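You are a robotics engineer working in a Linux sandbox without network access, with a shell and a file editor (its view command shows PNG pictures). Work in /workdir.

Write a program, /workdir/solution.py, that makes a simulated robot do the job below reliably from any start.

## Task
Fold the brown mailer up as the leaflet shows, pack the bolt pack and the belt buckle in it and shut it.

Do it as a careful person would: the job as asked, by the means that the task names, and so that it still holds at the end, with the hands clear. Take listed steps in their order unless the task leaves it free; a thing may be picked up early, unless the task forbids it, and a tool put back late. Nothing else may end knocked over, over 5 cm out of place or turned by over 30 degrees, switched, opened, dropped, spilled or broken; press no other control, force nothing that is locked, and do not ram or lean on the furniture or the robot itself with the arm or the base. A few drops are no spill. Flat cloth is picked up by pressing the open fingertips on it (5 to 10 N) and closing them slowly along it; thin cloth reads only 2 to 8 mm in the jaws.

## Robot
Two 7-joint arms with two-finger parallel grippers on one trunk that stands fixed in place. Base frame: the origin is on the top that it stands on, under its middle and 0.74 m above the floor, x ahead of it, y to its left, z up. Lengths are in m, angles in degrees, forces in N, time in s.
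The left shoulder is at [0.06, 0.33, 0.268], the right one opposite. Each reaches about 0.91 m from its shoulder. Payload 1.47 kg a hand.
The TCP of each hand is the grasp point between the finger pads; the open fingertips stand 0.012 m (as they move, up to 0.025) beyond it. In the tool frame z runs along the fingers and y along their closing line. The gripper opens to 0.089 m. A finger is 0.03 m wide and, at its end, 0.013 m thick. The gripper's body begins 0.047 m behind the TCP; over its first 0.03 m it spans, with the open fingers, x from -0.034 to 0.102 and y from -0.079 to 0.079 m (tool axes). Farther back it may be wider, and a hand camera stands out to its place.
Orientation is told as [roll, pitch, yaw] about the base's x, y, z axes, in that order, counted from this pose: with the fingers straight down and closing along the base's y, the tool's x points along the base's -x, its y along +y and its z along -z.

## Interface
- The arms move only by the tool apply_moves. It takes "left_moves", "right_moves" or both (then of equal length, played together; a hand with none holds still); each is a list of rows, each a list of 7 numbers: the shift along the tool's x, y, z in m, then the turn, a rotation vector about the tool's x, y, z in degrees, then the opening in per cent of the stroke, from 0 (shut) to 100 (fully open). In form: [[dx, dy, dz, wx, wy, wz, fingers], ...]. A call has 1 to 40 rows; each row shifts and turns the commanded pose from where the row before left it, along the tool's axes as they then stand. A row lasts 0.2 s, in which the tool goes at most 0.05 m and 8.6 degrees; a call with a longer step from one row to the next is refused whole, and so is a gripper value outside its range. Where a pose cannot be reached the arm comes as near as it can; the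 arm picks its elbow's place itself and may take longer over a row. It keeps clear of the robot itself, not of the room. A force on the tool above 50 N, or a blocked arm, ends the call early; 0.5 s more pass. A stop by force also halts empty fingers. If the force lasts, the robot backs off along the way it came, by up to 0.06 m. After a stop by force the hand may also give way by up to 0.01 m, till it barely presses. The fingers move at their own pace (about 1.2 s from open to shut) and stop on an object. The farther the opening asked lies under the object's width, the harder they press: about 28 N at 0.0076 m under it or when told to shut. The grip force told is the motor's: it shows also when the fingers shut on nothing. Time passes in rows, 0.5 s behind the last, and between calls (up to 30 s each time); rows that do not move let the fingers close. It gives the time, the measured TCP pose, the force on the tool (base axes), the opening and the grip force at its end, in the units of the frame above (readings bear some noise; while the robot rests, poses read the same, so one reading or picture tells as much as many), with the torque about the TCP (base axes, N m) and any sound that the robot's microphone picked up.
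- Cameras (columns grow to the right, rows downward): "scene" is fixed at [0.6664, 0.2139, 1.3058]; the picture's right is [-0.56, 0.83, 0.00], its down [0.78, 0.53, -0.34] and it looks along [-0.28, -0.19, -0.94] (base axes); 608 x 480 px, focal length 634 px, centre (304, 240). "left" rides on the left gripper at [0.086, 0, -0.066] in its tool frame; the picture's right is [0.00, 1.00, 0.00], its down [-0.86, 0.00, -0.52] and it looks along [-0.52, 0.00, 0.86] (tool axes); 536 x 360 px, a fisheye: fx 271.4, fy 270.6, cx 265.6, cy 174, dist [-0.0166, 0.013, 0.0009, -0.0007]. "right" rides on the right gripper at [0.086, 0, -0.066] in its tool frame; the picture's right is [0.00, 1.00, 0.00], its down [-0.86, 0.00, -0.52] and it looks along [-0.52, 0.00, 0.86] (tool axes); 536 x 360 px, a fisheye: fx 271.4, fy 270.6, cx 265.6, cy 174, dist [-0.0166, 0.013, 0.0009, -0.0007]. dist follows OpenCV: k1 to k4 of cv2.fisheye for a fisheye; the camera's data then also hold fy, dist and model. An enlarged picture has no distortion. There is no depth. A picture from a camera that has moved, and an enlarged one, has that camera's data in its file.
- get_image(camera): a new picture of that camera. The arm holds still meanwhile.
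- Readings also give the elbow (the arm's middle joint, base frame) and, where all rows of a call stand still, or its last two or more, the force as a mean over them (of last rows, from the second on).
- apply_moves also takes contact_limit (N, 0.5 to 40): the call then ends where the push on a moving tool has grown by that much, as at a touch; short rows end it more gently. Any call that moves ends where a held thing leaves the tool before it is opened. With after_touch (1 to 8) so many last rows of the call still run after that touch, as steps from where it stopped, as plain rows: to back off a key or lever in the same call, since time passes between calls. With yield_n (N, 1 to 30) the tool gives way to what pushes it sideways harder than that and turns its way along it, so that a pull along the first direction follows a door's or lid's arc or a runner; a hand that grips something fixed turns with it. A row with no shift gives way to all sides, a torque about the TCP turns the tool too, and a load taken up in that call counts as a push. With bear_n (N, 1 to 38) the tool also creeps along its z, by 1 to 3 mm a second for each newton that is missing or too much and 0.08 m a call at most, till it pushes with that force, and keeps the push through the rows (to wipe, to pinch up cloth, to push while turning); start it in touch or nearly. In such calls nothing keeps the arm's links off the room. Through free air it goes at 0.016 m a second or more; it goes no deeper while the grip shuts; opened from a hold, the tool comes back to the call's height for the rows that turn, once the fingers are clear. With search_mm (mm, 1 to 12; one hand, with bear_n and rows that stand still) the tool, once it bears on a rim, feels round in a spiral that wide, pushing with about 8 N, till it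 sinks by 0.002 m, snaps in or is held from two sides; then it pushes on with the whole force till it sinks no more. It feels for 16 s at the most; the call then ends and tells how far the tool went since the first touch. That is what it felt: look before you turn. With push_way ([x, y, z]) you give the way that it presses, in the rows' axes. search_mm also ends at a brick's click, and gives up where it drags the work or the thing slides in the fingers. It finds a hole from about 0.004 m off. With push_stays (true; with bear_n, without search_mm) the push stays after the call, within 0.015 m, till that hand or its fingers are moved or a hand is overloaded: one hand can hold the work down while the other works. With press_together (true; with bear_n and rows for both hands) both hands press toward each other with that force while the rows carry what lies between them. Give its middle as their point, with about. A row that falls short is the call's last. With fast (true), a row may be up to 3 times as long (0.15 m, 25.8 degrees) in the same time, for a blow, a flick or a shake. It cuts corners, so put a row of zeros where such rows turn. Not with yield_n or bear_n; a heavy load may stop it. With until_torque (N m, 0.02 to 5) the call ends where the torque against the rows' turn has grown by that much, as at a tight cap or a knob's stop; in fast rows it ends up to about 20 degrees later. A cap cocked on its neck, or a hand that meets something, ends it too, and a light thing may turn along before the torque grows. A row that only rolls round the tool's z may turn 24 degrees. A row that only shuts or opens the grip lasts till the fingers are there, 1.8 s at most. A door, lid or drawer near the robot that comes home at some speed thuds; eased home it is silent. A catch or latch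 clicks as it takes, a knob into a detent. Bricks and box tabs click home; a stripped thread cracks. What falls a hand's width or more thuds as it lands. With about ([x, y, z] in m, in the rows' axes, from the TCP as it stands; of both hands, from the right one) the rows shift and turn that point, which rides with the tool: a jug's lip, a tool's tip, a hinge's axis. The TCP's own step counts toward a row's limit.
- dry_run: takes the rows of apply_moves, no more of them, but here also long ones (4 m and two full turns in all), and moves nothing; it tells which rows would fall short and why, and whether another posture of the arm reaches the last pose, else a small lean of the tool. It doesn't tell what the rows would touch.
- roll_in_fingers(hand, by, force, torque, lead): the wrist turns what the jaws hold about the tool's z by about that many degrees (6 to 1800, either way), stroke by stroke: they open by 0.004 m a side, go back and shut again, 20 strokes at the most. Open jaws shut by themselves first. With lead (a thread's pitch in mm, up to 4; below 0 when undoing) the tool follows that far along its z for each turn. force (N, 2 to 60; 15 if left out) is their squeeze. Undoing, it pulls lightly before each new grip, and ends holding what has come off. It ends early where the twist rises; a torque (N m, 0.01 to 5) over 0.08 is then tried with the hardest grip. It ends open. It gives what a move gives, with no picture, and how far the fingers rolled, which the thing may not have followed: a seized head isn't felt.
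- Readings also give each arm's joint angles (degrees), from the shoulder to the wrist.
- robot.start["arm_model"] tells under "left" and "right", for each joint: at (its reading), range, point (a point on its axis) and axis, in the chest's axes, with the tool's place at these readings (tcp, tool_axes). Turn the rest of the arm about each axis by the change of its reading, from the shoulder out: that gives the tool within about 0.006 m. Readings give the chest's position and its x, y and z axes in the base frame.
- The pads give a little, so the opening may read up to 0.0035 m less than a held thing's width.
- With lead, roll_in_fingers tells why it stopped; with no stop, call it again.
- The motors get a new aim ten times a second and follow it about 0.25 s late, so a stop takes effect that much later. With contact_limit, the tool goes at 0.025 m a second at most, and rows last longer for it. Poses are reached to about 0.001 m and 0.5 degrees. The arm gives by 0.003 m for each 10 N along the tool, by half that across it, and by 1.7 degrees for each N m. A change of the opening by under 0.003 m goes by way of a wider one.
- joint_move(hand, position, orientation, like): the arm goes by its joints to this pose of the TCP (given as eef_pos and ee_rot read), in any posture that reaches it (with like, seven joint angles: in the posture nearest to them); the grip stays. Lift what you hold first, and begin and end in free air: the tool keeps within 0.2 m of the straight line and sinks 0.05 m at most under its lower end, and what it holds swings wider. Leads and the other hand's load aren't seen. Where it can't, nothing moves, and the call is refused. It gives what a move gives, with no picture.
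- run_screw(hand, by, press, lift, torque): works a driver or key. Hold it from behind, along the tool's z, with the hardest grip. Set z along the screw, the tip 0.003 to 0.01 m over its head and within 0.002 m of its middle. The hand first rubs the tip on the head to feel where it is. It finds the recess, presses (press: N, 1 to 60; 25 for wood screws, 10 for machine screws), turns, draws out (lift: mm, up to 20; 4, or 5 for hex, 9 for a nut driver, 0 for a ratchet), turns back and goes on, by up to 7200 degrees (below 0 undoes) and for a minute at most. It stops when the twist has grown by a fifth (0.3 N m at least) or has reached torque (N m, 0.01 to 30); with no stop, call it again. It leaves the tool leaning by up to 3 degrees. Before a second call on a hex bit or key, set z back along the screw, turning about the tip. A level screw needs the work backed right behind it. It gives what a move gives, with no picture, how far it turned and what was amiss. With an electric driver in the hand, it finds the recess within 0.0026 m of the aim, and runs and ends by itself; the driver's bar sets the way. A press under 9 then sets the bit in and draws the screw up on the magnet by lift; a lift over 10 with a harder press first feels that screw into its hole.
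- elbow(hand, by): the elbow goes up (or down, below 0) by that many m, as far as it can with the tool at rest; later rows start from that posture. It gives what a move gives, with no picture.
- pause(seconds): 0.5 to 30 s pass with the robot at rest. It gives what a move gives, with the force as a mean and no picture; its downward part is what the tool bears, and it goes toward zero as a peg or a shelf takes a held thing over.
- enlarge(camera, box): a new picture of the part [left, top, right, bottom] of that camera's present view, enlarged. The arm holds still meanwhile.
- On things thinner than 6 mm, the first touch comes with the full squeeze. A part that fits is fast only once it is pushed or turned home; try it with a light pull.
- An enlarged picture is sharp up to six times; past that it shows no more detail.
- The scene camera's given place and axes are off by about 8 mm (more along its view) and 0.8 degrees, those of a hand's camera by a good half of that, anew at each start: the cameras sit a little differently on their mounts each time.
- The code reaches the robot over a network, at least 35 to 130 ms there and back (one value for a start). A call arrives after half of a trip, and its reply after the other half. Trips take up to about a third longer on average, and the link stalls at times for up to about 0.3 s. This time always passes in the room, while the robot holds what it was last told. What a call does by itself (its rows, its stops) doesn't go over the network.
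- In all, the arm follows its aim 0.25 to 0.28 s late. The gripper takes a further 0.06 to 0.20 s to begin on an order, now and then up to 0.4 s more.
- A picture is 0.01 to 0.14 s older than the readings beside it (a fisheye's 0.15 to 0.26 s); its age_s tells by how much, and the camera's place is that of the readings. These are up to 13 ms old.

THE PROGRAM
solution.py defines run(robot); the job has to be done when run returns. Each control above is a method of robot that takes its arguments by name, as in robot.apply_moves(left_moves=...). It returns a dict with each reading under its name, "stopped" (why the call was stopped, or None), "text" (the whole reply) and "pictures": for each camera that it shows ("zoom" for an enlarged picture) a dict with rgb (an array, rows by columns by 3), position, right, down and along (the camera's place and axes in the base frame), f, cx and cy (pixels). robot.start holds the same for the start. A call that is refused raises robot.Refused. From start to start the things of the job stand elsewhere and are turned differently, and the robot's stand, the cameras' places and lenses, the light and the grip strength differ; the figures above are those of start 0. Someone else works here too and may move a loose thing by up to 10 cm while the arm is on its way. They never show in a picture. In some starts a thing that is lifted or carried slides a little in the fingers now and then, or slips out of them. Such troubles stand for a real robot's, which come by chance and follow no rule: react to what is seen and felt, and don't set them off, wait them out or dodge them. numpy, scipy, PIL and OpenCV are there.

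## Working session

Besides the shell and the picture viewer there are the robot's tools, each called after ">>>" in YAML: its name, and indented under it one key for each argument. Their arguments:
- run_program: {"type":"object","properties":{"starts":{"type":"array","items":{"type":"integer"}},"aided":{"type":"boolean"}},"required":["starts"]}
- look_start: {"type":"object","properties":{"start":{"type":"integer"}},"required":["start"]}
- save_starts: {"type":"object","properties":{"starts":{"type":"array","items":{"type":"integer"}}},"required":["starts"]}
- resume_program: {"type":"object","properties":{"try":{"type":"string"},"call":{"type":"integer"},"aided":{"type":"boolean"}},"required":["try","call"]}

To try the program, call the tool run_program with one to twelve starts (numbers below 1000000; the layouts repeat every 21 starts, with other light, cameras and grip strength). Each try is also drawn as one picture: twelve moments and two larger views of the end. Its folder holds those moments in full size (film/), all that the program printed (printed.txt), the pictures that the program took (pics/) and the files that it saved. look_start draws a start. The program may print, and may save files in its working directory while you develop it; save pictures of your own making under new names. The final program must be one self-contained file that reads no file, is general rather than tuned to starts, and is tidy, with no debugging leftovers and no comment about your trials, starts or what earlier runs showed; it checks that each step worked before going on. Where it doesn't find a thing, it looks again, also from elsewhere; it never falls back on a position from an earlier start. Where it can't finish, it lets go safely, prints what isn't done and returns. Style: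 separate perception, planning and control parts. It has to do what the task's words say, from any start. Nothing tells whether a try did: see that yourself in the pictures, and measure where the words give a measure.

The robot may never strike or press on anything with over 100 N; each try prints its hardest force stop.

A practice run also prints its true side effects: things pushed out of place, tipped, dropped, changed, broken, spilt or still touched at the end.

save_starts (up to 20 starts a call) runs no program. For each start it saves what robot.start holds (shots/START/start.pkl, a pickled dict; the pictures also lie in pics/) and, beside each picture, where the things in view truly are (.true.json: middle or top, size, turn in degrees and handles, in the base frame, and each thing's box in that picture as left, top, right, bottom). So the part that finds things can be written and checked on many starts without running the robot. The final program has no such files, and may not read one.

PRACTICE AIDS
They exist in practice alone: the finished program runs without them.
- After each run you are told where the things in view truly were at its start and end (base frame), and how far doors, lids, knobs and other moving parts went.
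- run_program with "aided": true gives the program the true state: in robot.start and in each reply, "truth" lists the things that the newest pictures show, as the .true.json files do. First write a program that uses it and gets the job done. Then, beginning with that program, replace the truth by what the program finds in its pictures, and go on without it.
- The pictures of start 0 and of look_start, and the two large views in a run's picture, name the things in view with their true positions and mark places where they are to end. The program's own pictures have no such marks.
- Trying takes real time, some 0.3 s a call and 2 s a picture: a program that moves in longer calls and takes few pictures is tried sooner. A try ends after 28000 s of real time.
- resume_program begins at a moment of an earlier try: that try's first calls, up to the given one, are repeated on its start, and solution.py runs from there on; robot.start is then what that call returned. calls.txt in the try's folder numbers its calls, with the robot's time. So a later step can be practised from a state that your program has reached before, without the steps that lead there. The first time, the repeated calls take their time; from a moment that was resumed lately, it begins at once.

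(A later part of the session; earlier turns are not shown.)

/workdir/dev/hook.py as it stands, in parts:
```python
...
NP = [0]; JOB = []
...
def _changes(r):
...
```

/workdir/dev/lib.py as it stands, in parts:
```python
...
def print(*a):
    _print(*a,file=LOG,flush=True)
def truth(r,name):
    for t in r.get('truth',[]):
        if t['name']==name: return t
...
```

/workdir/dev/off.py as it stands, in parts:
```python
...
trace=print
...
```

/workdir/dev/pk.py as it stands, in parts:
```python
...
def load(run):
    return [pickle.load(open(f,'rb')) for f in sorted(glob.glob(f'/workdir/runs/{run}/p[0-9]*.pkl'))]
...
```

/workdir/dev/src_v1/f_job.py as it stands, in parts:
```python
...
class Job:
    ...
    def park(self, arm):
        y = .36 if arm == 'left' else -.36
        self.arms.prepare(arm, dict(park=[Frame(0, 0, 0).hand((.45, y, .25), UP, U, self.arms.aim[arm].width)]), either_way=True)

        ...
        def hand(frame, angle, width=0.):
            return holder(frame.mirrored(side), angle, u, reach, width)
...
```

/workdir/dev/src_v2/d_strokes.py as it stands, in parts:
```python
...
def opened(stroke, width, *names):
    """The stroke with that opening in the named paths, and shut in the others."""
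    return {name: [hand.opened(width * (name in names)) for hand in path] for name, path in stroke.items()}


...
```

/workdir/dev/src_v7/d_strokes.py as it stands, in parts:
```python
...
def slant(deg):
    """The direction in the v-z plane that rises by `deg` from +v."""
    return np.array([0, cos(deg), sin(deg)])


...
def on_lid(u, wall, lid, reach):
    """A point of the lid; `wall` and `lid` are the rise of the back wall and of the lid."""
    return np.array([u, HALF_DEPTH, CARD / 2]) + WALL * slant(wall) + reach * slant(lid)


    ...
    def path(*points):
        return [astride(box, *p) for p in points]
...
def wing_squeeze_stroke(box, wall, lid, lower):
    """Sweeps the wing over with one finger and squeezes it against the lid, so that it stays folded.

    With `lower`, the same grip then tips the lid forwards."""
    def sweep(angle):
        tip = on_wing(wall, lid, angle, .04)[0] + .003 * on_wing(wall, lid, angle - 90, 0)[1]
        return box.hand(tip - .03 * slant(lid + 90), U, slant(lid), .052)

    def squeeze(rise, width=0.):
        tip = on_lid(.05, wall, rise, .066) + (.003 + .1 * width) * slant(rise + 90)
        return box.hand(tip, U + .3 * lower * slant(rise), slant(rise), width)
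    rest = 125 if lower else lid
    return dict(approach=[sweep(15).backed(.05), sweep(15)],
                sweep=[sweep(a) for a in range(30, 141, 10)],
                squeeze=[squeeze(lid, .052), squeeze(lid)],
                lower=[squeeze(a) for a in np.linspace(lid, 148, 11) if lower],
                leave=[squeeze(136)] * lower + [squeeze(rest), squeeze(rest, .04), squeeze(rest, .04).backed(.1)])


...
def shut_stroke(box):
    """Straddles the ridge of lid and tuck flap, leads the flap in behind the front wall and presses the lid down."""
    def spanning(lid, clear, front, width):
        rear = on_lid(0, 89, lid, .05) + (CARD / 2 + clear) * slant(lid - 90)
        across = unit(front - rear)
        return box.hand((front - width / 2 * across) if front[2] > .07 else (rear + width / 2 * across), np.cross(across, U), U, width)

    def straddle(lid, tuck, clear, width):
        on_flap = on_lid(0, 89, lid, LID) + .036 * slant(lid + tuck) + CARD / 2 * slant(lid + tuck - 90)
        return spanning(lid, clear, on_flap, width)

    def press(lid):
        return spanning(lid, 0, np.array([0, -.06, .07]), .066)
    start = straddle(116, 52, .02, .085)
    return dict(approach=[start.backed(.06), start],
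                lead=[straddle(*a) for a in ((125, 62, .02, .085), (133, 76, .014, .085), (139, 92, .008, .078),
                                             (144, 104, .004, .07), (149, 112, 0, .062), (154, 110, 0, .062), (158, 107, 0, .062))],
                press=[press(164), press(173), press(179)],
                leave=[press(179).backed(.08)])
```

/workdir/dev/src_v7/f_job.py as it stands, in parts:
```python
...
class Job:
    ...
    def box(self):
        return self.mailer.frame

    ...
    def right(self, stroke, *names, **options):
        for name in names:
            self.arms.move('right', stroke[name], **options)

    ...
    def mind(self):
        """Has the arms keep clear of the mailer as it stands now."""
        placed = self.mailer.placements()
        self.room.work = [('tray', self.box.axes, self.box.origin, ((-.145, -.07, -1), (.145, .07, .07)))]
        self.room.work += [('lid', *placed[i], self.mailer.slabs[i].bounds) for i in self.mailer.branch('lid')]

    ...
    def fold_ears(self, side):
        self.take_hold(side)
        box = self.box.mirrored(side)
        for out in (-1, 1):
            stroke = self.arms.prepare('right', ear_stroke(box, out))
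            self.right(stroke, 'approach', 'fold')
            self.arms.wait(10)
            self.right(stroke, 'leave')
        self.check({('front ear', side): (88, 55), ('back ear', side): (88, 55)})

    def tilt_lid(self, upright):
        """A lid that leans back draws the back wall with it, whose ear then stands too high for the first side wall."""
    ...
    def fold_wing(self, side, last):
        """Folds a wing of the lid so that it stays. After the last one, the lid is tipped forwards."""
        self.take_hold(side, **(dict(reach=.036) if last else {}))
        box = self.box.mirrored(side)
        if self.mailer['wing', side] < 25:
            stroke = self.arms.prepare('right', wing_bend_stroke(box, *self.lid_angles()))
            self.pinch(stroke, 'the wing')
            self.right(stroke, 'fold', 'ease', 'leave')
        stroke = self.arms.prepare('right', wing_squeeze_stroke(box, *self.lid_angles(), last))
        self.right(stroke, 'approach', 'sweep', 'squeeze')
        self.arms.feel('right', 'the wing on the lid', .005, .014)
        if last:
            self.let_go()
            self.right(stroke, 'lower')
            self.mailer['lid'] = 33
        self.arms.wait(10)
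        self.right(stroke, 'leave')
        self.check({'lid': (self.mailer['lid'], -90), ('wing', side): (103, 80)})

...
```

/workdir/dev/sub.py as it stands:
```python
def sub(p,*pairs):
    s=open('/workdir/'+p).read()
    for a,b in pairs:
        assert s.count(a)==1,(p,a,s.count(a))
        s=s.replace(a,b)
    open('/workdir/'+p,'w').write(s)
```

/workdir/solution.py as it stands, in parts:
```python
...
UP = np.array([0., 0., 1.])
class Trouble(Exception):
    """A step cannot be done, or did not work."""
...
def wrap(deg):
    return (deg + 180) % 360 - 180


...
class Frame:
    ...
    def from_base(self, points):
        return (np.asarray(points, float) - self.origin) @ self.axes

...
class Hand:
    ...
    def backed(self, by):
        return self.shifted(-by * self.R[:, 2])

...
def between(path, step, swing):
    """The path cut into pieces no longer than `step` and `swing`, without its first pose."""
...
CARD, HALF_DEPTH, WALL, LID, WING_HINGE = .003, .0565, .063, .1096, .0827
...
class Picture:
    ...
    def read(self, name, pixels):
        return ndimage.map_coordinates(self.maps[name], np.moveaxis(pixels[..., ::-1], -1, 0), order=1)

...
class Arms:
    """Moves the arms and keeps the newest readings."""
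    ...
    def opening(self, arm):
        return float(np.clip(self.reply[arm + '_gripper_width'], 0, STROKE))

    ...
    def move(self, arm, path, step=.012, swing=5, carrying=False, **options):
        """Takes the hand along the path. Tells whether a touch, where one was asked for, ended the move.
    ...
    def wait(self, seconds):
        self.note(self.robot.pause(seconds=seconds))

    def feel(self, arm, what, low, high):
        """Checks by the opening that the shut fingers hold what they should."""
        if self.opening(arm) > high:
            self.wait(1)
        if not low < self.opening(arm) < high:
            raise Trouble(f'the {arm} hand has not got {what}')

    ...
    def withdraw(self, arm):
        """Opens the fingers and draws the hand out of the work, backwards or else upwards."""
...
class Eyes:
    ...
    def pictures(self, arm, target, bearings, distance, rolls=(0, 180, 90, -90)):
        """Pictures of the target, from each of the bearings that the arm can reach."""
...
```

```bash
cd /workdir && cat src/a_base.py; cat dev/hook.py; cat dev/e0.py; cat dev/res.py
```

```text
"""Folds a roll-end mailer, packs a bolt pack and a belt buckle in it and shuts it."""
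import re
from contextlib import suppress
from functools import partial
from itertools import islice, product
from operator import itemgetter

import cv2
import numpy as np
from scipy import ndimage
from scipy.spatial.distance import cdist
from scipy.spatial.transform import Rotation

OTHER = {'left': 'right', 'right': 'left'}
UP = np.array([0., 0., 1.])


class Trouble(Exception):
    """A step cannot be done, or did not work."""


class NoWay(Trouble):
    """Trouble that is known before anything has moved."""


# ====================================================================== geometry

def sin(deg):
    return np.sin(np.radians(deg))


def cos(deg):
    return np.cos(np.radians(deg))


def unit(v):
    v = np.asarray(v, float)
    return v / np.linalg.norm(v)


def turn(axis, deg):
    return Rotation.from_rotvec(unit(axis) * np.radians(deg)).as_matrix()


def wrap(deg):
    return (deg + 180) % 360 - 180


def bearing(azimuth, elevation):
    return np.array([cos(azimuth) * cos(elevation), sin(azimuth) * cos(elevation), sin(elevation)])


class Frame:
    """A frame on the table top. With side = -1 its first axis is mirrored."""

    def __init__(self, x, y, yaw, side=1):
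        self.x, self.y, self.yaw, self.side = x, y, yaw, side
        self.origin = np.array([x, y, 0.])
        self.axes = turn(UP, yaw) * [side, 1, 1]

    def mirrored(self, side):
        return Frame(self.x, self.y, self.yaw, side)

    def to_base(self, points):
        return np.asarray(points, float) @ self.axes.T + self.origin

    def from_base(self, points):
        return (np.asarray(points, float) - self.origin) @ self.axes

    def hand(self, tip, back, camera, width=0.):
        """The hand whose fingertips flank `tip`, with its wrist towards `back` and its camera towards `camera`."""
        z = -unit(self.axes @ back)
        y = unit(np.cross(z, self.axes @ camera))
        return Hand(self.to_base(tip) - z * finger_reach(width), np.stack([np.cross(y, z), y, z], 1), width)


STROKE = 0.089
FINGERS_DOWN = np.diag([-1., 1., -1.])


def finger_reach(width):
    """How far the fingertips stand beyond the TCP; the fingers swing on parallel links."""
    swing = (width / 2 - 0.009) / 0.055
    return 0.012 + 0.055 * (np.sqrt(1 - swing ** 2) - 0.7644)


class Hand:
    """A pose of the TCP with an opening of the fingers."""

    def __init__(self, p, R, width):
        self.p, self.R, self.width = np.asarray(p, float), R, width

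    def shifted(self, by):
        return Hand(self.p + by, self.R, self.width)

    def backed(self, by):
        return self.shifted(-by * self.R[:, 2])

    def opened(self, width):
        return Hand(self.p, self.R, width)

    def flipped(self):
        return Hand(self.p, self.R * [-1, -1, 1], self.width)


def roll_pitch_yaw(R):
    """The hand's axes as the robot is told them."""
    R = R @ FINGERS_DOWN
    yaw = np.degrees(np.arctan2(R[1, 0], R[0, 0]))
    R = turn(UP, -yaw) @ R
    return np.degrees([np.arctan2(-R[1, 2], R[1, 1]), np.arctan2(-R[2, 0], R[0, 0])]).tolist() + [float(yaw)]


def whole(stroke):
    return sum(stroke.values(), [])


def between(path, step, swing):
    """The path cut into pieces no longer than `step` and `swing`, without its first pose."""
    out = []
    for a, b in zip(path, path[1:]):
        spin = Rotation.from_matrix(a.R.T @ b.R).as_rotvec()
        n = max(1, int(np.ceil(max(np.linalg.norm(b.p - a.p) / step, np.degrees(np.linalg.norm(spin)) / swing) - 1e-6)))
        out += [Hand(a.p + (b.p - a.p) * i / n, a.R @ Rotation.from_rotvec(spin * i / n).as_matrix(), b.width)
                for i in range(1, n + 1)]
    return out


# ====================================================================== the mailer
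# Its frame: u along the front wall, v from the front wall to the lid, z up, from the middle of its floor.

U, V = np.array([1., 0., 0.]), np.array([0., 1., 0.])
CARD, HALF_DEPTH, WALL, LID, WING_HINGE = .003, .0565, .063, .1096, .0827
EAR = [(.09, .0595), (.138, .0595), (.142, .0635), (.142, .1012), (.1175, .115), (.09, .117)]
WING = [(.0827, .1225), (.0905, .124), (.103, .1305), (.117, .1425), (.1355, .168), (.1355, .2025), (.0827, .222)]
TUCK = [(.077, .229), (.077, .2645), (.0755, .272), (.071, .2786), (.0647, .283), (.057, .2845)]


def mirrored(outline, u=1, v=1):
    return [(u * a, v * b) for a, b in outline]


def both_halves(half, u=1, v=1):
    return half + mirrored(half, u, v)[::-1]


# Each panel: the panel that it hangs on, a point and the direction of that crease, and its outline in the flat blank.
PANELS = {'floor': (None, (0, 0), (1, 0), both_halves([(.0933, -.0565), (.0933, .0565)], u=-1)),
          'front': ('floor', (0, -.0565), (-1, 0), both_halves([(.09, -.0565), (.09, -.1192)], u=-1)),
          'back': ('floor', (0, .0565), (1, 0), both_halves([(.09, .0565), (.09, .1194)], u=-1)),
          'lid': ('back', (0, .1194), (1, 0), both_halves([(.0827, .1194), (.0827, .229)], u=-1)),
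          'tuck': ('lid', (0, .229), (1, 0), both_halves(TUCK, u=-1))}
for s in (1, -1):
    PANELS.update({
        ('front ear', s): ('front', (s * .09, 0), (0, -s), mirrored(EAR, s, -1)),
        ('back ear', s): ('back', (s * .09, 0), (0, -s), mirrored(EAR, s)),
        ('outer', s): ('floor', (s * .0933, 0), (0, -s), both_halves([(s * .0933, .0577), (s * .1562, .0577)], v=-1)),
        ('top', s): (('outer', s), (s * .1562, 0), (0, -s), both_halves([(s * .1562, .053), (s * .163, .053)], v=-1)),
        ('inner', s): (('top', s), (s * .163, 0), (0, -s), both_halves([(s * .163, .053), (s * .2245, .0505)], v=-1)),
        ('wing', s): ('lid', (s * WING_HINGE, 0), (0, -s), mirrored(WING, s))})
import pickle, sys
NP = [0]; JOB = []
def true_pose(r):
    """Pose of the mailer from all pivots that ride with the floor."""
    m = truth(r, 'brown mailer')
    return np.array([*m['centre'][:2], m['yaw']]) if m else None
def _picture(self, arm):
    self.arms.wait(.5)
    reply = self.arms.robot.get_image(camera=arm); data = reply['pictures'][arm]; NP[0] += 1
    job = JOB[0]; self.last = reply
    pickle.dump(dict(arm=arm, data=data, reading={k: v for k, v in self.arms.reply.items() if k not in ('pictures', 'truth')}, truth=reply.get('truth', []),
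                     mount=self.mounts[arm].copy(), mailer=job.mailer.values.copy(), items=[(i.values.copy(), i.level) for i in job.items],
                     who=[sys._getframe(k).f_code.co_name for k in range(1, 6)]), open('p%02d.pkl' % NP[0], 'wb'))
    return Picture(data, self.mounts[arm], robot_spheres(self.arms.reply))
Eyes.picture = _picture
_init = Job.__init__
def _job(self, robot): _init(self, robot); JOB.append(self)
Job.__init__ = _job
def _wrap(cls, name, after):
    f = getattr(cls, name)
    def g(self, *a, **k):
        try: out = f(self, *a, **k)
        except BaseException as e:
            after(self, a, k, e); raise
        after(self, a, k, out); return out
    setattr(cls, name, g)
def _caller(n=3):
    f = sys._getframe(n); names = []
    while f and len(names) < 2:
        if f.f_code.co_name not in ('g', 'right', 'grip', '<genexpr>'): names.append(f.f_code.co_name)
        f = f.f_back
    return '<'.join(names)
NC = [0]; LAST = ['']
def _note(self, a, k, out):
    r = self.reply; NC[0] += 1
    if r['stopped']: trace('   STOP', r['stopped'][:160])
    for l in r['text'].splitlines():
        if 'heard' in l: trace('   ', l[:100])
_wrap(Arms, 'note', _note)
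def _changes(r):
    now = dict(w.split('=') for w in state(r).split() if '=' in w); old = LAST[0] or {}
    if not now: return ''
    LAST[0] = {**old, **now}; m = truth(r, 'brown mailer')
    things = ''
    for n in ('bolt pack', 'belt buckle'):
        t = truth(r, n)
        if t and LAST[0].get(n) != t['centre']: LAST[0][n] = t['centre']; things += f"{n[5:]}{t['centre']}y{t['yaw']:.0f}t{t['tilt']} "
    return things + (f"M{m['centre'][0]:.3f},{m['centre'][1]:.3f},{m['yaw']:.0f}" + (f" tilt{m['tilt']}" if m['tilt'] else '') if m else '') + ' ' + ' '.join(f'{k}={v}' for k, v in now.items() if abs(float(v) - float(old.get(k, 0))) > 1)
def _move(self, a, k, out):
    arm = a[0]; r = self.reply
    trace('  t%.0f %s %s %s F%s w%.4f %s %s' % (r['t'], arm[0], _caller(), sys._getframe(2).f_locals.get('name', '') if sys._getframe(2).f_code.co_name == 'right' else '', np.round(self.force(arm)).astype(int), self.opening(arm), _changes(r), out if out else ''))
_wrap(Arms, 'move', _move)
def _prepare(self, a, k, out):
    trace('  t%.0f %s prepare %s' % (self.reply['t'], a[0][0], _caller()), out if isinstance(out, BaseException) else np.round(self.joints(a[0])).astype(int))
_wrap(Arms, 'prepare', _prepare)
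KEY = lambda k: SHORT({'front': 'front wall', 'back': 'back wall', 'tuck': 'tuck flap'}.get(k, k)) if isinstance(k, str) else ('r' if k[1] > 0 else 'l') + SHORT({'outer': 'outer wall', 'top': 'wall top', 'inner': 'inner wall', 'wing': 'lid wing'}.get(k[0], k[0]))
def _found(self, a, k, out):
    M = a[0] if isinstance(a[0], Mailer) else a[1]; r = self.last; T = true_pose(r); tr = {SHORT(t['name']): t['now'] for t in r.get('truth', []) if 'now' in t and 'mailer' in t['name']}
    trace(' SEEN p%02d' % NP[0], M.values[:3].round(4), 'err', None if T is None else np.r_[(M.values[:2] - T[:2]) * 1000, wrap(M.values[2] - T[2])].round(1),
          ' '.join('%s=%.0f/%s' % (KEY(k), M[k], '%.0f' % tr[KEY(k)] if KEY(k) in tr else '?') for k in PANELS if k != 'floor' and (M[k] or abs(tr.get(KEY(k), 0)) > 2)), out if isinstance(out, BaseException) else '')
_wrap(Eyes, 'find_mailer', _found); _wrap(Eyes, 'calibrate', _found)
def _item(self, a, k, out):
    it = a[0]; t = truth(self.last, it.name)
    trace(' SEEN p%02d' % NP[0], it.name, it.values.round(4), it.level, 'err', t and np.r_[(it.values[:2] - t['centre'][:2]) * 1000, wrap(it.values[2] - t['yaw'])].round(1), out or '')
_wrap(Eyes, 'find_item', _item)
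_fit = fit
def fit(body, pictures, folds=(), mount=None):
    q = _fit(body, pictures, folds, mount); trace('   fit p%02d %s %.2f' % (NP[0], body.name, q), '' if mount is None else (mount * 1000).round(1)); return q
_steps = Job.steps; STOP = [99]; FIRST = [0]
def steps(self):
    def logged(i, name, step):
        def f(*a):
            trace('STEP %d %s t%.0f' % (i, name, self.arms.reply['t']), 'room %.3f %.3f' % (self.room.front, self.room.end) if i == 1 else '')
            pickle.dump(dict(t=self.arms.reply['t'], fixed=[self.mailer.keys.index(k) for k in self.mailer.fixed], mailer=self.mailer.values, items=[(it.values, it.level) for it in self.items], room=(self.room.front, self.room.end), mounts=self.eyes.mounts,
                             shift=self.shift, bulge=self.bulge, side=self.side, aim={h: (a.p, a.R, a.width) for h, a in self.arms.aim.items()},
                             hold=self.hold and (self.hold.args[0].__dict__, self.hold.keywords)), open('s%02d_%d.pkl' % (i, self.arms.reply['t']), 'wb'))
            try: step(*a)
            except BaseException as e: trace('TROUBLE', repr(e)); raise
        return f
    return [(name, folds, logged(i, name, step), *a) for i, (name, folds, step, *a) in enumerate(_steps(self))][FIRST[0]:STOP[0]]
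Job.steps = steps
def _restore(self, robot):
    _job(self, robot)
    t = robot.start.get('t', 0)
    if t < 1: return
    s = min(STATES, key=lambda s: abs(s['t'] - t) + 50 * np.linalg.norm(np.subtract(s['aim']['right'][0], robot.start['right_eef_pos'])))
    trace('RESUMED at', t, 'state', s['t'], s['step'])
    self.mailer.values[:] = s['mailer']; self.mailer.fixed = {self.mailer.keys[i] for i in s['fixed']} if 'fixed' in s else {k for k in PANELS if self.mailer[k] == 90 and k != 'front'}
    for it, (v, l) in zip(self.items, s['items']): it.values[:] = v; it.level = l
    self.arms.room = Room(*s['room'])
    for h in OTHER:
        self.eyes.mounts[h][:] = s['mounts'][h]; p, R, w = s['aim'][h]; self.arms.aim[h] = Hand(p, np.array(R), w)
    self.shift, self.bulge, self.side = s['shift'], s['bulge'], s['side']
    if s['hold']:
        f, kw = s['hold']; self.hold = partial(holder, Frame(f['x'], f['y'], f['yaw'], f['side']), **kw)
    self.mind(); FIRST[0] = s['step']; self.eyes.last = robot.start
Job.__init__ = _restore
def _through(self, arm, stroke, other_stays=True):
    text = self.robot.dry_run(**self.rows(arm, whole(stroke)))['text']
    if 'short' in text: trace('   DRY', len(whole(stroke)), np.round(self.joints(arm)), text[:260])
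    return 'fall short' not in text or 'other arm' in text and not other_stays
_move0 = Arms.move
def _predicting(self, arm, path, *a, **k):
    q0, aim = self.joints(arm), self.aim[arm]
    try: return _move0(self, arm, path, *a, **k)
    finally:
        q = self.joints(arm); T = follow(arm, q0, [aim] + list(path))[0][:, 0]
        if np.linalg.norm(self.aim[arm].p - path[-1].p) < .001 and np.abs(T[-1] - q).max() > 8 or self.reply['stopped'] and 'blocked' in self.reply['stopped']:
            trace('   DEV', np.round(q0), np.round(T[-1]), np.round(q), 'J4max %.0f' % T[:, 3].max())
        g = self.room.gaps(arm, q, None)[:8].min()
        if g < .012: trace('   NEAR %.3f' % g, np.round(q))
Arms.move = _predicting
Arms.gets_through = _through
def _short(self, a, k, out):
    for l in self.reply['text'].splitlines():
        if 'out of reach' in l: trace('   SHORT', l[:200])
_wrap(Arms, 'note', _short)

_swing = Arms.swing
def _swinging(self, arm, posture, hand=None):
    q0 = self.joints(arm)
    try: return _swing(self, arm, posture, hand)
    except BaseException as e: trace('   SWING', repr(e)[:200]); raise
    finally:
        q = self.joints(arm); d = np.abs(q - posture).max(); e = np.linalg.norm(spheres(arm, q) - spheres(arm, posture), axis=2).max()
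        L = np.linspace(q0, q, 30); g = self.room.gaps(arm, L, self.joints(OTHER[arm]))
        print('J', arm[0], int(hand is not None), *q0.round(1), *posture.round(1), *q.round(1), '%.3f %.3f %.1f' % (e, g[:10].min(), self.reply['t']), file=JLOG, flush=True)
        if e > .04 or g[:10].min() < .008: trace('   OFF t%.0f' % self.reply['t'], arm[0], 'goal' if hand else 'way', q0.round(), posture.round(), q.round(), 'moved %.3f gap %.3f #%d odd %.0f' % (e, g[:10].min(), g[:10].min(1).argmin(), oddness(arm, posture)[0]))
JLOG = open('joints.txt', 'w')
Arms.swing = _swinging
_route = Route.__init__
def _routing(self, room, arm, start, goal, other):
    _route(self, room, arm, start, goal, other)
    if self.wanted < .027 or not self.waypoints: trace('   ROUTE', arm[0], '%.3f' % self.wanted, len(self.waypoints), start.round(), goal.round())
Route.__init__ = _routing

"""res.py TRY:step[:k] ...  -> dev/states.py with the job states at these steps; prints the calls to resume from."""
import sys, glob, pickle, re, json, os
import numpy as np
def plain(x):
    if isinstance(x, np.ndarray): return x.tolist()
    if isinstance(x, dict): return {k: plain(v) for k, v in x.items()}
    if isinstance(x, (list, tuple)): return [plain(v) for v in x]
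    if isinstance(x, np.generic): return x.item()
    return x
path = '/workdir/dev/states.json'
S = json.load(open(path)) if os.path.exists(path) else {}
for a in sys.argv[1:]:
    t, step, *k = a.split(':')
    files = sorted(glob.glob(f'/workdir/runs/{t}/s{int(step):02d}_*.pkl'), key=lambda f: int(f.split('_')[-1][:-4]))
    s = plain(pickle.load(open(files[int(k[0]) if k else 0], 'rb'))); s['step'] = int(step)
    calls = [l.split() for l in open(f'/workdir/runs/{t}/calls.txt') if l[0].isdigit()]
    n = [int(c[0]) for c in calls if float(c[1]) <= s['t'] + .06][-1]
    print(t, 'step', step, 't', s['t'], 'call', n)
    S.pop(a, None); S[a] = s
S = dict(list(S.items())[-14:])
json.dump(S, open(path, 'w'))
open('/workdir/dev/states.py', 'w').write('STATES = ' + repr(list(S.values())) + '\n')
```

```bash
cd /workdir && awk '/^STEP 12/,/^STEP 13/' runs/062_start66/log.txt | cut -c1-170 | grep -v "fit p" ; awk '/^STEP 16/,0' runs/062_start66/log.txt | cut -c1-200 | grep -v "fit p"; for d in runs/062_*; do grep -E "shut (press|leave)" $d/log.txt | head -2 | sed -E 's/ +t[0-9]+ r shut<f//' | tr '\n' '|' | cut -c1-200; echo; done; cat dev/dbg.py
```

```text
STEP 12 folding the first wing t659 
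  t666 r _predicting<go_to  F[ 0  0 -1] w0.0600 M0.226,-0.085,147 tilt1  
  t666 r prepare fold_wing<f [ 30  64 -52  97  38 140 121]
  t669 r _predicting<pinch  F[0 0 0] w0.0600 M0.225,-0.085,147 tilt1  
  t670 r _predicting<pinch  F[0 0 0] w0.0027 M0.225,-0.085,147 tilt1 l=-34 
  t674 r _predicting<fold_wing  F[ 0 -2 -2] w0.0027 M0.226,-0.085,148 llw=80 tf=61 
  t676 r _predicting<fold_wing  F[-1  0 -1] w0.0027 M0.227,-0.085,148 llw=45 
  t679 r _predicting<fold_wing  F[0 0 0] w0.0300 M0.225,-0.085,147 llw=38 
  t684 r _predicting<go_to  F[ 0 -1  1] w0.0519 M0.225,-0.085,147  
  t684 r prepare fold_wing<f [ 15  51 -31 104  31 126 133]
  t686 r _predicting<fold_wing  F[0 0 1] w0.0519 M0.225,-0.085,147  
  t689 r _predicting<fold_wing  F[3 0 1] w0.0519 M0.224,-0.085,146 tilt1 llw=136 
  t690 r _predicting<fold_wing  F[1 0 0] w0.0074 M0.225,-0.085,147 llw=172 
  t704 r _predicting<fold_wing  F[0 0 1] w0.0402 M0.226,-0.085,147 tilt1 llw=103 
  t708 r prepare pictures<find_mailer [ 47   8 -12 101  10 102 132]
 SEEN p35 [  0.2237  -0.0846 147.1771] err [-1.3  0.4  0.2] fw=90/90 bw=85/85 l=-36/? tf=62/? rfe=90/90 rbe=90/90 row=90/90 rwt=90/85 riw=90/94 lfe=90/90 lbe=90/90 low=90
STEP 13 turning the mailer back t709 
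STEP 16 folding the second wing t1074 
  t1077 r prepare park<take_hold [-103   34  123  124  -28   77   32]
  t1084 l _predicting<go_to  F[ 1  0 -1] w0.0503 M0.261,-0.070,-60  
  t1084 l prepare take_hold<fold_wing [ -19  -33   81  137 -129  -35  -34]
  t1088 l _predicting<reach  F[0 1 0] w0.0503 M0.261,-0.070,-60  
  t1089 l _predicting<take_hold  F[-2  1  0] w0.0031 pack[0.277, -0.093, 0.012]y-154t0 buckle[0.248, -0.043, 0.014]y-149t0 M0.257,-0.073,-60 fw=87 
  t1090 l _predicting<take_hold  F[0 0 0] w0.0031 pack[0.28, -0.09, 0.012]y-154t0 buckle[0.252, -0.04, 0.014]y-149t0 M0.261,-0.070,-61 fw=89 
  t1093 r prepare pictures<find_mailer [-101   46  147  141  -16   73  137]
 SEEN p52 [  0.2609  -0.0677 -61.1589] err [-0.1  2.3 -0.2] fw=90/89 bw=85/85 l=-33/? tf=60/? rfe=90/90 rbe=90/? row=90/90 rwt=90/84 riw=90/95 lfe=90/90 lbe=90/90 low=90/90 lwt=90/92 liw=90/87 llw=103
  t1105 r _predicting<go_to  F[ 0  0 -1] w0.0606 pack[0.28, -0.089, 0.012]y-154t0 M0.261,-0.069,-60  
  t1105 r prepare fold_wing<f [  -7   46   -6  102   56  113 -118]
  t1108 r _predicting<pinch  F[0 0 0] w0.0606 M0.261,-0.069,-60  
  t1110 r _predicting<pinch  F[-1  1  1] w0.0027 M0.261,-0.069,-60  
  t1114 r _predicting<fold_wing  F[ 1  0 -3] w0.0027 pack[0.279, -0.091, 0.015]y-155t1 buckle[0.251, -0.041, 0.017]y-149t1 M0.261,-0.071,-61 tilt1 rlw=79 
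  t1116 r _predicting<fold_wing  F[-2  2 -1] w0.0028 pack[0.28, -0.092, 0.014]y-155t1 buckle[0.252, -0.041, 0.016]y-149t1 M0.261,-0.072,-61 tilt1 rlw=44 
  t1118 r _predicting<fold_wing  F[0 0 1] w0.0301 pack[0.28, -0.09, 0.012]y-154t0 buckle[0.25, -0.04, 0.014]y-149t0 M0.260,-0.070,-60 rlw=38 
   OFF t1120 r way [   2.  -14.  -12.  159.   72.   67. -112.] [ 64. -61. -62. 126.  28.  75. -92.] [  54.  -45.  -62.  124.   41.   85. -103.] moved 0.087 gap 0.093 #7 odd 0
  t1124 r _predicting<go_to  F[ 1 -1  1] w0.0517 buckle[0.251, -0.04, 0.014]y-149t0 M0.260,-0.070,-60  
  t1124 r prepare fold_wing<f [ 117  -82 -115  106    6   80  -78]
  t1126 r _predicting<fold_wing  F[0 1 0] w0.0517 M0.260,-0.070,-60  
  t1129 r _predicting<fold_wing  F[ 0 -2  1] w0.0517 pack[0.28, -0.088, 0.012]y-153t0 buckle[0.251, -0.039, 0.014]y-148t0 M0.261,-0.069,-60 rlw=138 
  t1131 r _predicting<fold_wing  F[1 0 0] w0.0080 pack[0.279, -0.09, 0.013]y-154t1 buckle[0.25, -0.04, 0.015]y-149t1 M0.260,-0.070,-60 tilt1 rlw=172 
  t1132 l _predicting<let_go  F[ 1  0 -3] w0.0033 pack[0.279, -0.09, 0.012]y-154t0 M0.260,-0.070,-60 fw=88 
  t1133 l _predicting<let_go  F[1 1 1] w0.0558 buckle[0.25, -0.041, 0.014]y-149t0 M0.260,-0.070,-60  
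  t1135 l _predicting<let_go  F[0 0 0] w0.0558 buckle[0.25, -0.04, 0.014]y-149t0 M0.260,-0.070,-60  
  t1141 l prepare park<let_go [-62 -27  49 126  21  74 -23]
  t1146 r _predicting<fold_wing  F[-1  0  2] w0.0080 pack[0.279, -0.088, 0.012]y-155t0 buckle[0.251, -0.037, 0.014]y-150t0 M0.260,-0.067,-61 l=62 
  t1160 r _predicting<fold_wing  F[0 0 1] w0.0399 pack[0.28, -0.088, 0.012]y-155t0 buckle[0.252, -0.038, 0.014]y-150t0 M0.261,-0.068,-62 l=32 rlw=104 
  t1162 r prepare pictures<find_mailer [ 101  -62  -68  128  -23   83 -141]
 SEEN p53 [  0.2595  -0.0674 -61.6369] err [-1.5  0.6  0.4] fw=90/87 bw=85/85 l=33/32 tf=61/60 rfe=90/90 rbe=90/90 row=90/90 rwt=90/84 riw=90/95 rlw=103/104 lfe=90/? lbe=90/? low=90/? lwt=90/92 liw=90
STEP 17 shutting the lid t1163 
  t1175 l _predicting<go_to  F[ 0 -1  0] w0.0697 M0.261,-0.068,-62  
  t1175 l prepare shut<f [ 0 51 26 98 32 87 37]
  t1177 l _predicting<shut  F[ 0  1 -1] w0.0697 pack[0.276, -0.091, 0.012]y-155t0 buckle[0.248, -0.04, 0.014]y-150t0 M0.257,-0.070,-62  
  t1182 r _predicting<go_to  F[-1  0  0] w0.0852 M0.257,-0.071,-62  
  t1182 r prepare shut<f [156 -42 -94 107 -20  98 -46]
  t1184 r _predicting<shut  F[ 0  0 -1] w0.0852 M0.257,-0.071,-62  
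  t1188 r _predicting<shut  F[0 1 2] w0.0633 pack[0.276, -0.09, 0.012]y-155t0 M0.257,-0.070,-62 l=69 tf=105 
  t1190 r _predicting<shut  F[ 0 -1  4] w0.0665 M0.257,-0.070,-62 l=92 tf=86 
  t1192 r _predicting<shut  F[0 0 0] w0.0660 M0.257,-0.070,-62  
  t1194 l _predicting<shut  F[0 0 0] w0.0695 M0.257,-0.070,-62  
  t1206 l prepare park<shut [-54 -28  51 126  22  74 -12]
  t1209 r prepare pictures<find_mailer [ 112  -87  -63  126  -40   96 -123]
 SEEN p54 [  0.2555  -0.0698 -61.1851] err [-1.5  0.2  0.8] fw=90/87 bw=89/86 l=89/92 tf=92/86 rfe=90/90 rbe=90/90 row=90/90 rwt=90/84 riw=90/95 rlw=90/103 lfe=90/? lbe=90/? low=90/? lwt=90/92 liw=90/
  t1212 r prepare park<shut [ 100  -62  -61  122  -51   96 -129]














LOG = open('log.txt', 'w')
np.set_printoptions(precision=4, suppress=True, linewidth=200)
def trace(*a):
    print(*a, file=LOG, flush=True)
def truth(r, name):
    for t in r.get('truth', []):
        if t['name'] == name: return t
SHORT = lambda n: ''.join(w[0] for w in n.replace('brown mailer ', '').split())
def state(r):
    m = truth(r, 'brown mailer')
    return 't%.0f ' % r.get('t', 0) + (f"M{m['centre']} y{m['yaw']:.0f} t{m['tilt']} " if m else '') + ' '.join(f"{SHORT(t['name'])}={t['now']:.0f}" for t in sorted(r.get('truth', []), key=lambda t: t['name']) if 'now' in t and abs(t['now']) > 0.9 and 'mailer' in t['name'])
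def true_frame(r):
    m = truth(r, 'brown mailer'); return Frame(*m['centre'][:2], m['yaw'])
CAM = {}
def zoom(robot, X, rad):
    if not CAM: CAM.update(robot.start['pictures']['scene'] if 'scene' in robot.start.get('pictures', {}) else robot.get_image(camera='scene')['pictures']['scene'])
    p = CAM; d = np.array(X) - p['position']; z = d @ p['along']
    c = np.array([p['cx'] + p['f'] * (d @ p['right']) / z, p['cy'] + p['f'] * (d @ p['down']) / z]); h = min(239, rad * p['f'] / np.linalg.norm(d)); w = h * 608 / 480
    c = np.clip(c, [w, h], [608 - w, 480 - h])
    return robot.enlarge(camera='scene', box=[int(c[0] - w), int(c[1] - h), int(c[0] + w), int(c[1] + h)])
Room.gap = lambda *a, **k: Room.gaps(*a, **k).min(0)
```

```bash
cd /workdir && ls runs/063_start84/pics | head -8; ls runs/063_start84/pics | wc -l; awk '$2>555 && $2<680' runs/063_start84/calls.txt | awk '{printf "%s:%s:%s ", $1,$2,substr($4,1,5)}'; echo; cat dev/mont.py; ls runs/063_start84/film
```

```text
000_left.json
000_left.png
000_right.json
000_right.png
000_scene.json
000_scene.png
003_right.json
003_right.png
94
241:557.4:apply 242:558.9:apply 243:561.9:apply 244:563.3:apply 245:565.4:joint 246:566.5:pause 247:566.7:get_i 248:572.3:joint 249:573.8:joint 250:575.6:apply 251:575.7:dry_r 252:578.5:apply 253:580.6:apply 254:585.9:apply 255:589.5:pause 256:592.0:apply 257:595.9:apply 258:597.6:joint 259:598.7:pause 260:598.8:get_i 261:601.3:joint 262:602.7:apply 263:602.9:dry_r 264:605.1:apply 265:606.7:apply 266:610.8:apply 267:612.8:apply 268:615.1:apply 269:618.2:joint 270:619.7:joint 271:621.2:apply 272:621.3:dry_r 273:623.2:apply 274:626.2:apply 275:627.8:apply 276:629.0:apply 277:631.7:apply 278:633.5:joint 279:634.7:pause 280:634.8:get_i 281:641.7:joint 282:643.6:joint 283:644.9:apply 284:645.0:dry_r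 285:646.9:apply 286:649.9:apply 287:651.5:apply 288:662.1:pause 289:665.0:apply 290:666.8:joint 291:668.1:joint 292:669.2:pause 293:669.3:get_i 294:670.9:apply 295:672.5:apply 296:674.0:apply 297:679.2:joint 
import sys,glob
from PIL import Image,ImageDraw
def mont(fs,out,cols=3,scale=1.0):
    ims=[Image.open(f).convert('RGB') for f in fs]
    w=int(max(i.size[0] for i in ims)*scale); h=int(max(i.size[1] for i in ims)*scale)
    W=Image.new('RGB',(w*min(cols,len(ims)),h*((len(ims)+cols-1)//cols)))
    for k,(im,f) in enumerate(zip(ims,fs)):
        im=im.resize((int(im.size[0]*scale),int(im.size[1]*scale)),Image.LANCZOS)
        ImageDraw.Draw(im).text((3,3),f.split('/')[-1][:-4],fill=(255,255,0))
        W.paste(im,(w*(k%cols),h*(k//cols)))
    W.save(out)
if __name__=='__main__':
    cols=int(sys.argv[1]); sc=float(sys.argv[2]); mont(sys.argv[3:],'/workdir/pics/a.png',cols,sc)
00_0s.png
01_39s.png
02_79s.png
03_103s.png
04_152s.png
05_215s.png
06_319s.png
07_442s.png
08_613s.png
09_719s.png
10_853s.png
11_970s.png
```

```bash
cd /workdir && python dev/mont.py 3 0.8 runs/063_start84/pics/260_right.png runs/063_start84/pics/280_right.png runs/063_start84/pics/293_right.png
```

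```text
Traceback (most recent call last):
  File "/workdir/dev/mont.py", line 13, in <module>
    cols=int(sys.argv[1]); sc=float(sys.argv[2]); mont(sys.argv[3:],'/workdir/pics/a.png',cols,sc)
                                                  ~~~~^^^^^^^^^^^^^^^^^^^^^^^^^^^^^^^^^^^^^^^^^^^^
  File "/workdir/dev/mont.py", line 4, in mont
    ims=[Image.open(f).convert('RGB') for f in fs]
         ~~~~~~~~~~^^^
FileNotFoundError: [Errno 2] No such file or directory: 'runs/063_start84/pics/260_right.png'
```

View /workdir/pics/a.png

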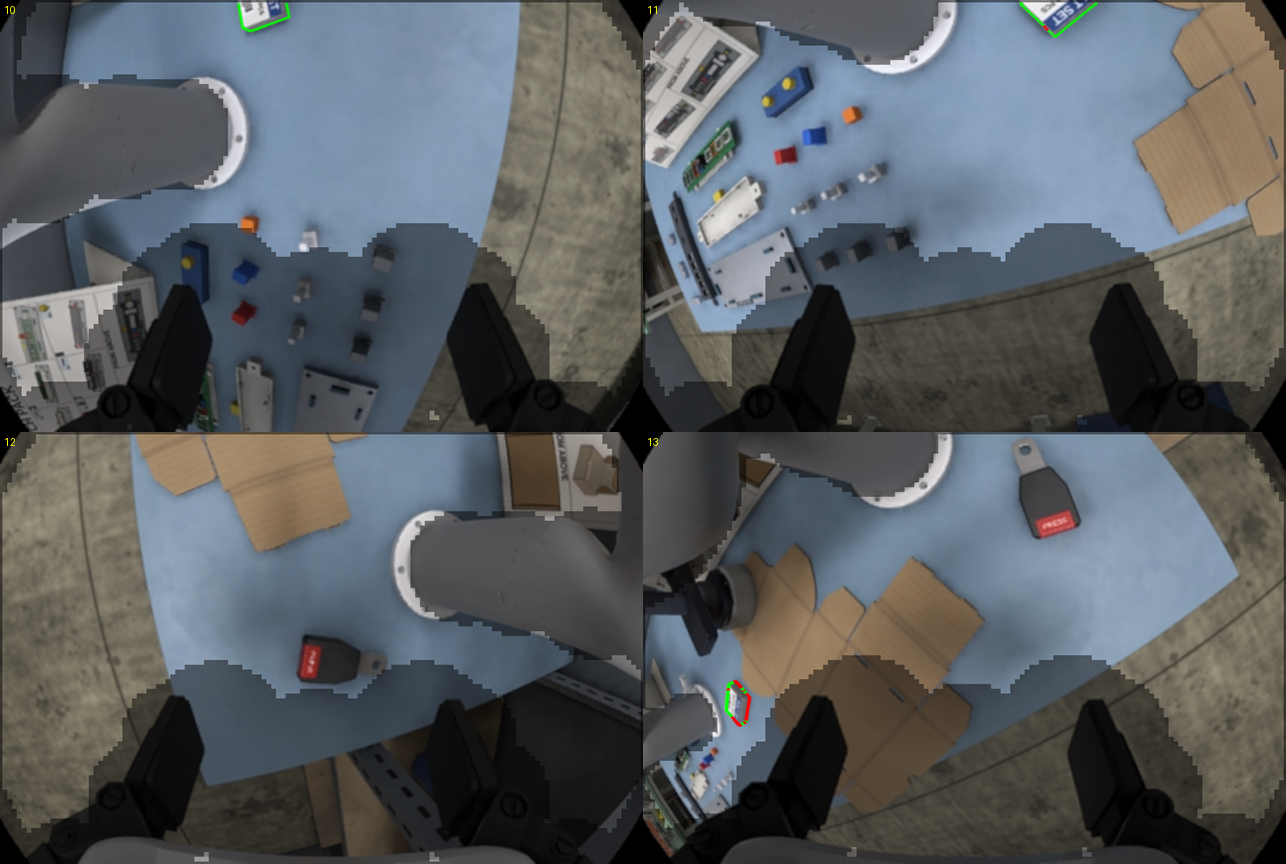

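```bash
cd /workdir && ls runs/063_start84/pics/*.png | xargs -n1 basename | tr '\n' ' '; grep -c get_image runs/063_start84/calls.txt; grep get_image runs/063_start84/calls.txt | awk '{printf "%s ", $1}'
```

```text
000_left.png 000_right.png 000_scene.png 003_right.png 007_right.png 011_right.png 014_right.png 018_right.png 024_left.png 027_left.png 031_left.png 035_left.png 040_right.png 045_left.png 050_right.png 067_right.png 082_right.png 096_right.png 116_right.png 119_right.png 128_right.png 142_right.png 162_right.png 178_right.png 201_right.png 217_right.png 228_right.png 241_right.png 253_right.png 272_right.png 291_right.png 305_right.png 326_right.png 340_right.png 349_right.png 360_right.png 363_right.png 371_left.png 386_right.png 389_right.png 393_left.png 401_left.png 417_right.png 420_right.png 433_right.png 462_right.png 480_right.png 44
3 6 9 12 15 19 22 25 28 32 36 40 53 64 75 91 94 102 114 131 145 165 179 189 201 212 229 247 260 280 293 301 312 315 322 336 339 343 351 366 369 381 409 426 
```

```bash
cd /workdir && python dev/mont.py 3 0.9 runs/063_start84/pics/305_right.png runs/063_start84/pics/326_right.png runs/063_start84/pics/340_right.png
```

```text
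(no output)
```

View /workdir/pics/a.png

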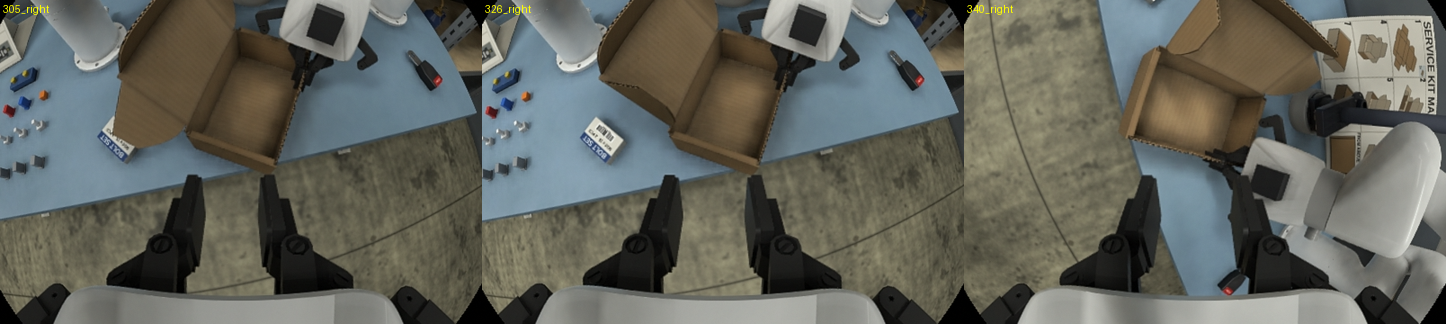

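```bash
cd /workdir && python - <<'E'
import sys; sys.path.insert(0,'dev')
from sub import sub
sub('src/d_strokes.py',
('''    """Sweeps the wing over with one finger and squeezes it against the lid, so that it stays folded.

    With `lower`, the same grip then tips the lid forwards."""''',
'''    """Sweeps the wing over with one finger and squeezes it towards the lid, so far that it springs back to just past square.

    With `lower`, the same grip then tips the lid forwards."""'''),
('''    def squeeze(rise, width=0.):
        tip = on_lid(.05, wall, rise, .066) + (.003 + .1 * width) * slant(rise + 90)
''','''    def squeeze(rise, width=.016):
        tip = on_lid(.05 + .004 * lower, wall, rise, .066) + .007 * slant(rise + 90)
'''),
('''                press=[press(164), press(173), press(179)],
                leave=[press(179).backed(.08)])''',
'''                press=[press(164), press(173), press(177)],
                leave=[press(177).backed(.04), seat(.11)],
                seat=[seat(.08), seat(WALL + CARD + .0005)],
                away=[seat(.14)])'''),
('''    start = straddle(116, 52, .02, .085)
''','''
    def seat(z):
        return box.hand((0, -.035, z), UP, U)
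    start = straddle(116, 52, .02, .085)
'''))
sub('src/f_job.py',
('''        self.arms.feel('right', 'the wing on the lid', .005, .014)
''',''),
("('wing', side): (103, 80)", "('wing', side): (96, 80)"),
('''        self.right(stroke, 'leave')
        self.arms.move('left', stop['leave'])''','''        self.right(stroke, 'leave')
        self.right(stroke, 'seat', step=.003)
        self.right(stroke, 'away')
        self.arms.move('left', stop['leave'])'''))
E
python - <<'E'
import pickle,glob
d=pickle.load(open('/workdir/runs/062_start66/p52.pkl','rb'))
for t in d['truth']:
    if 'pack' in t['name'] or 'buckle' in t['name']: print(t)
E
cat > dev/e1.py <<'E'
# emulated slips near the mailer's wall (development only)
RNG = []; DROPS = [0]; TOOK = [0]
_carry_move = Arms.move
def _dropping(self, arm, path, step=.012, swing=5, carrying=False, **k):
    job = JOB[0]
    if not RNG:
        RNG.append(np.random.default_rng(int(abs(self.robot.start['left_eef_pos'][0]) * 1e5 + abs(self.robot.start['right_eef_pos'][1]) * 1e4)))
        DROPS[0] = 4 if RNG[0].random() < .72 else 0; trace('DROPS', DROPS[0])
    if carrying and self.opening(arm) > .035 and DROPS[0]:
        hands = between([self.aim[arm]] + list(path), step, swing)
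        at = np.array([job.box.from_base(h.p) for h in hands])
        if abs(at[-1, 0]) < .06 and abs(at[-1, 1]) < .06 and abs(at[0, 0]) > .1 and RNG[0].random() < .75:
            u = RNG[0].uniform(.045, .125); i = max(0, int(np.argmax((np.abs(at[:, 0]) < u) & (np.abs(at[:, 1]) < .1))) - 1)
            DROPS[0] -= 1; trace('EMULATED DROP at', at[i].round(3), 'aimed u %.3f' % u)
            rest = [h.opened(.058) for h in hands[i:i + 3]]
            try: _carry_move(self, arm, hands[:i] + rest, .05, 8.5)
            finally: self.wait(1); trace('   AFTER', _changes(self.reply))
            for n in ('bolt pack', 'belt buckle'):
                t = truth(self.reply, n)
                if t: trace('   LIES', n, job.box.from_base(t['centre']).round(3), 'yaw %.0f tilt %s' % (wrap(t['yaw'] - job.box.yaw), t['tilt']))
            self.withdraw(arm); self.park(arm); self.park('left'); job.mind()
            list(job.eyes.pictures('right', job.box.origin, [(job.box.yaw - 90, 88), (job.box.yaw, 65), (job.box.yaw - 90, 65), (job.box.yaw + 180, 65)], .26))
            trace('   VIEWS up to p%02d' % NP[0])
            for n in ('bolt pack', 'belt buckle'):
                t = truth(job.eyes.last, n)
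                if t: trace('   LIES', n, job.box.from_base(t['centre']).round(3), 'yaw %.0f tilt %s' % (wrap(t['yaw'] - job.box.yaw), t['tilt']))
            raise Trouble('emulated slip')
    return _carry_move(self, arm, path, step, swing, carrying, **k)
Arms.move = _dropping
E
export OMP_NUM_THREADS=1 OPENBLAS_NUM_THREADS=1; (timeout 300 python dev/t19.py "[14]" &  timeout 300 python dev/t19.py "[3]"; wait) | cut -c1-250; dev/mk.sh e1; python -c "import ast; ast.parse(open('/workdir/solution.py').read())"
```

```text
{'name': 'bolt pack', 'centre': [0.28, -0.09, 0.012], 'size': [0.07, 0.045, 0.017], 'yaw': -154.0, 'tilt': 0, 'foot_top_z': [0.003, 0.021]}
{'name': 'belt buckle', 'centre': [0.252, -0.04, 0.014], 'size': [0.098, 0.046, 0.022], 'yaw': -149.0, 'tilt': 0, 'foot_top_z': [0.003, 0.026]}
14 t=672 cpu=48 gap=0.016 drag -0.125 shift 0 (0.06, -0.02) PICK l 0 1 box PICK l 0 -1 spot PICK r 0 1 box The mailer is folded, packed and shut.
3 t=690 cpu=74 gap=0.009 drag:r=12 drag -0.125 shift 0 (0.06, -0.02) take_hold:l=10 take_hold:l=13 PICK r 0 1 box SHOVE r park:l=14 PICK r 0 1 box The mailer is folded, packed and shut.
```

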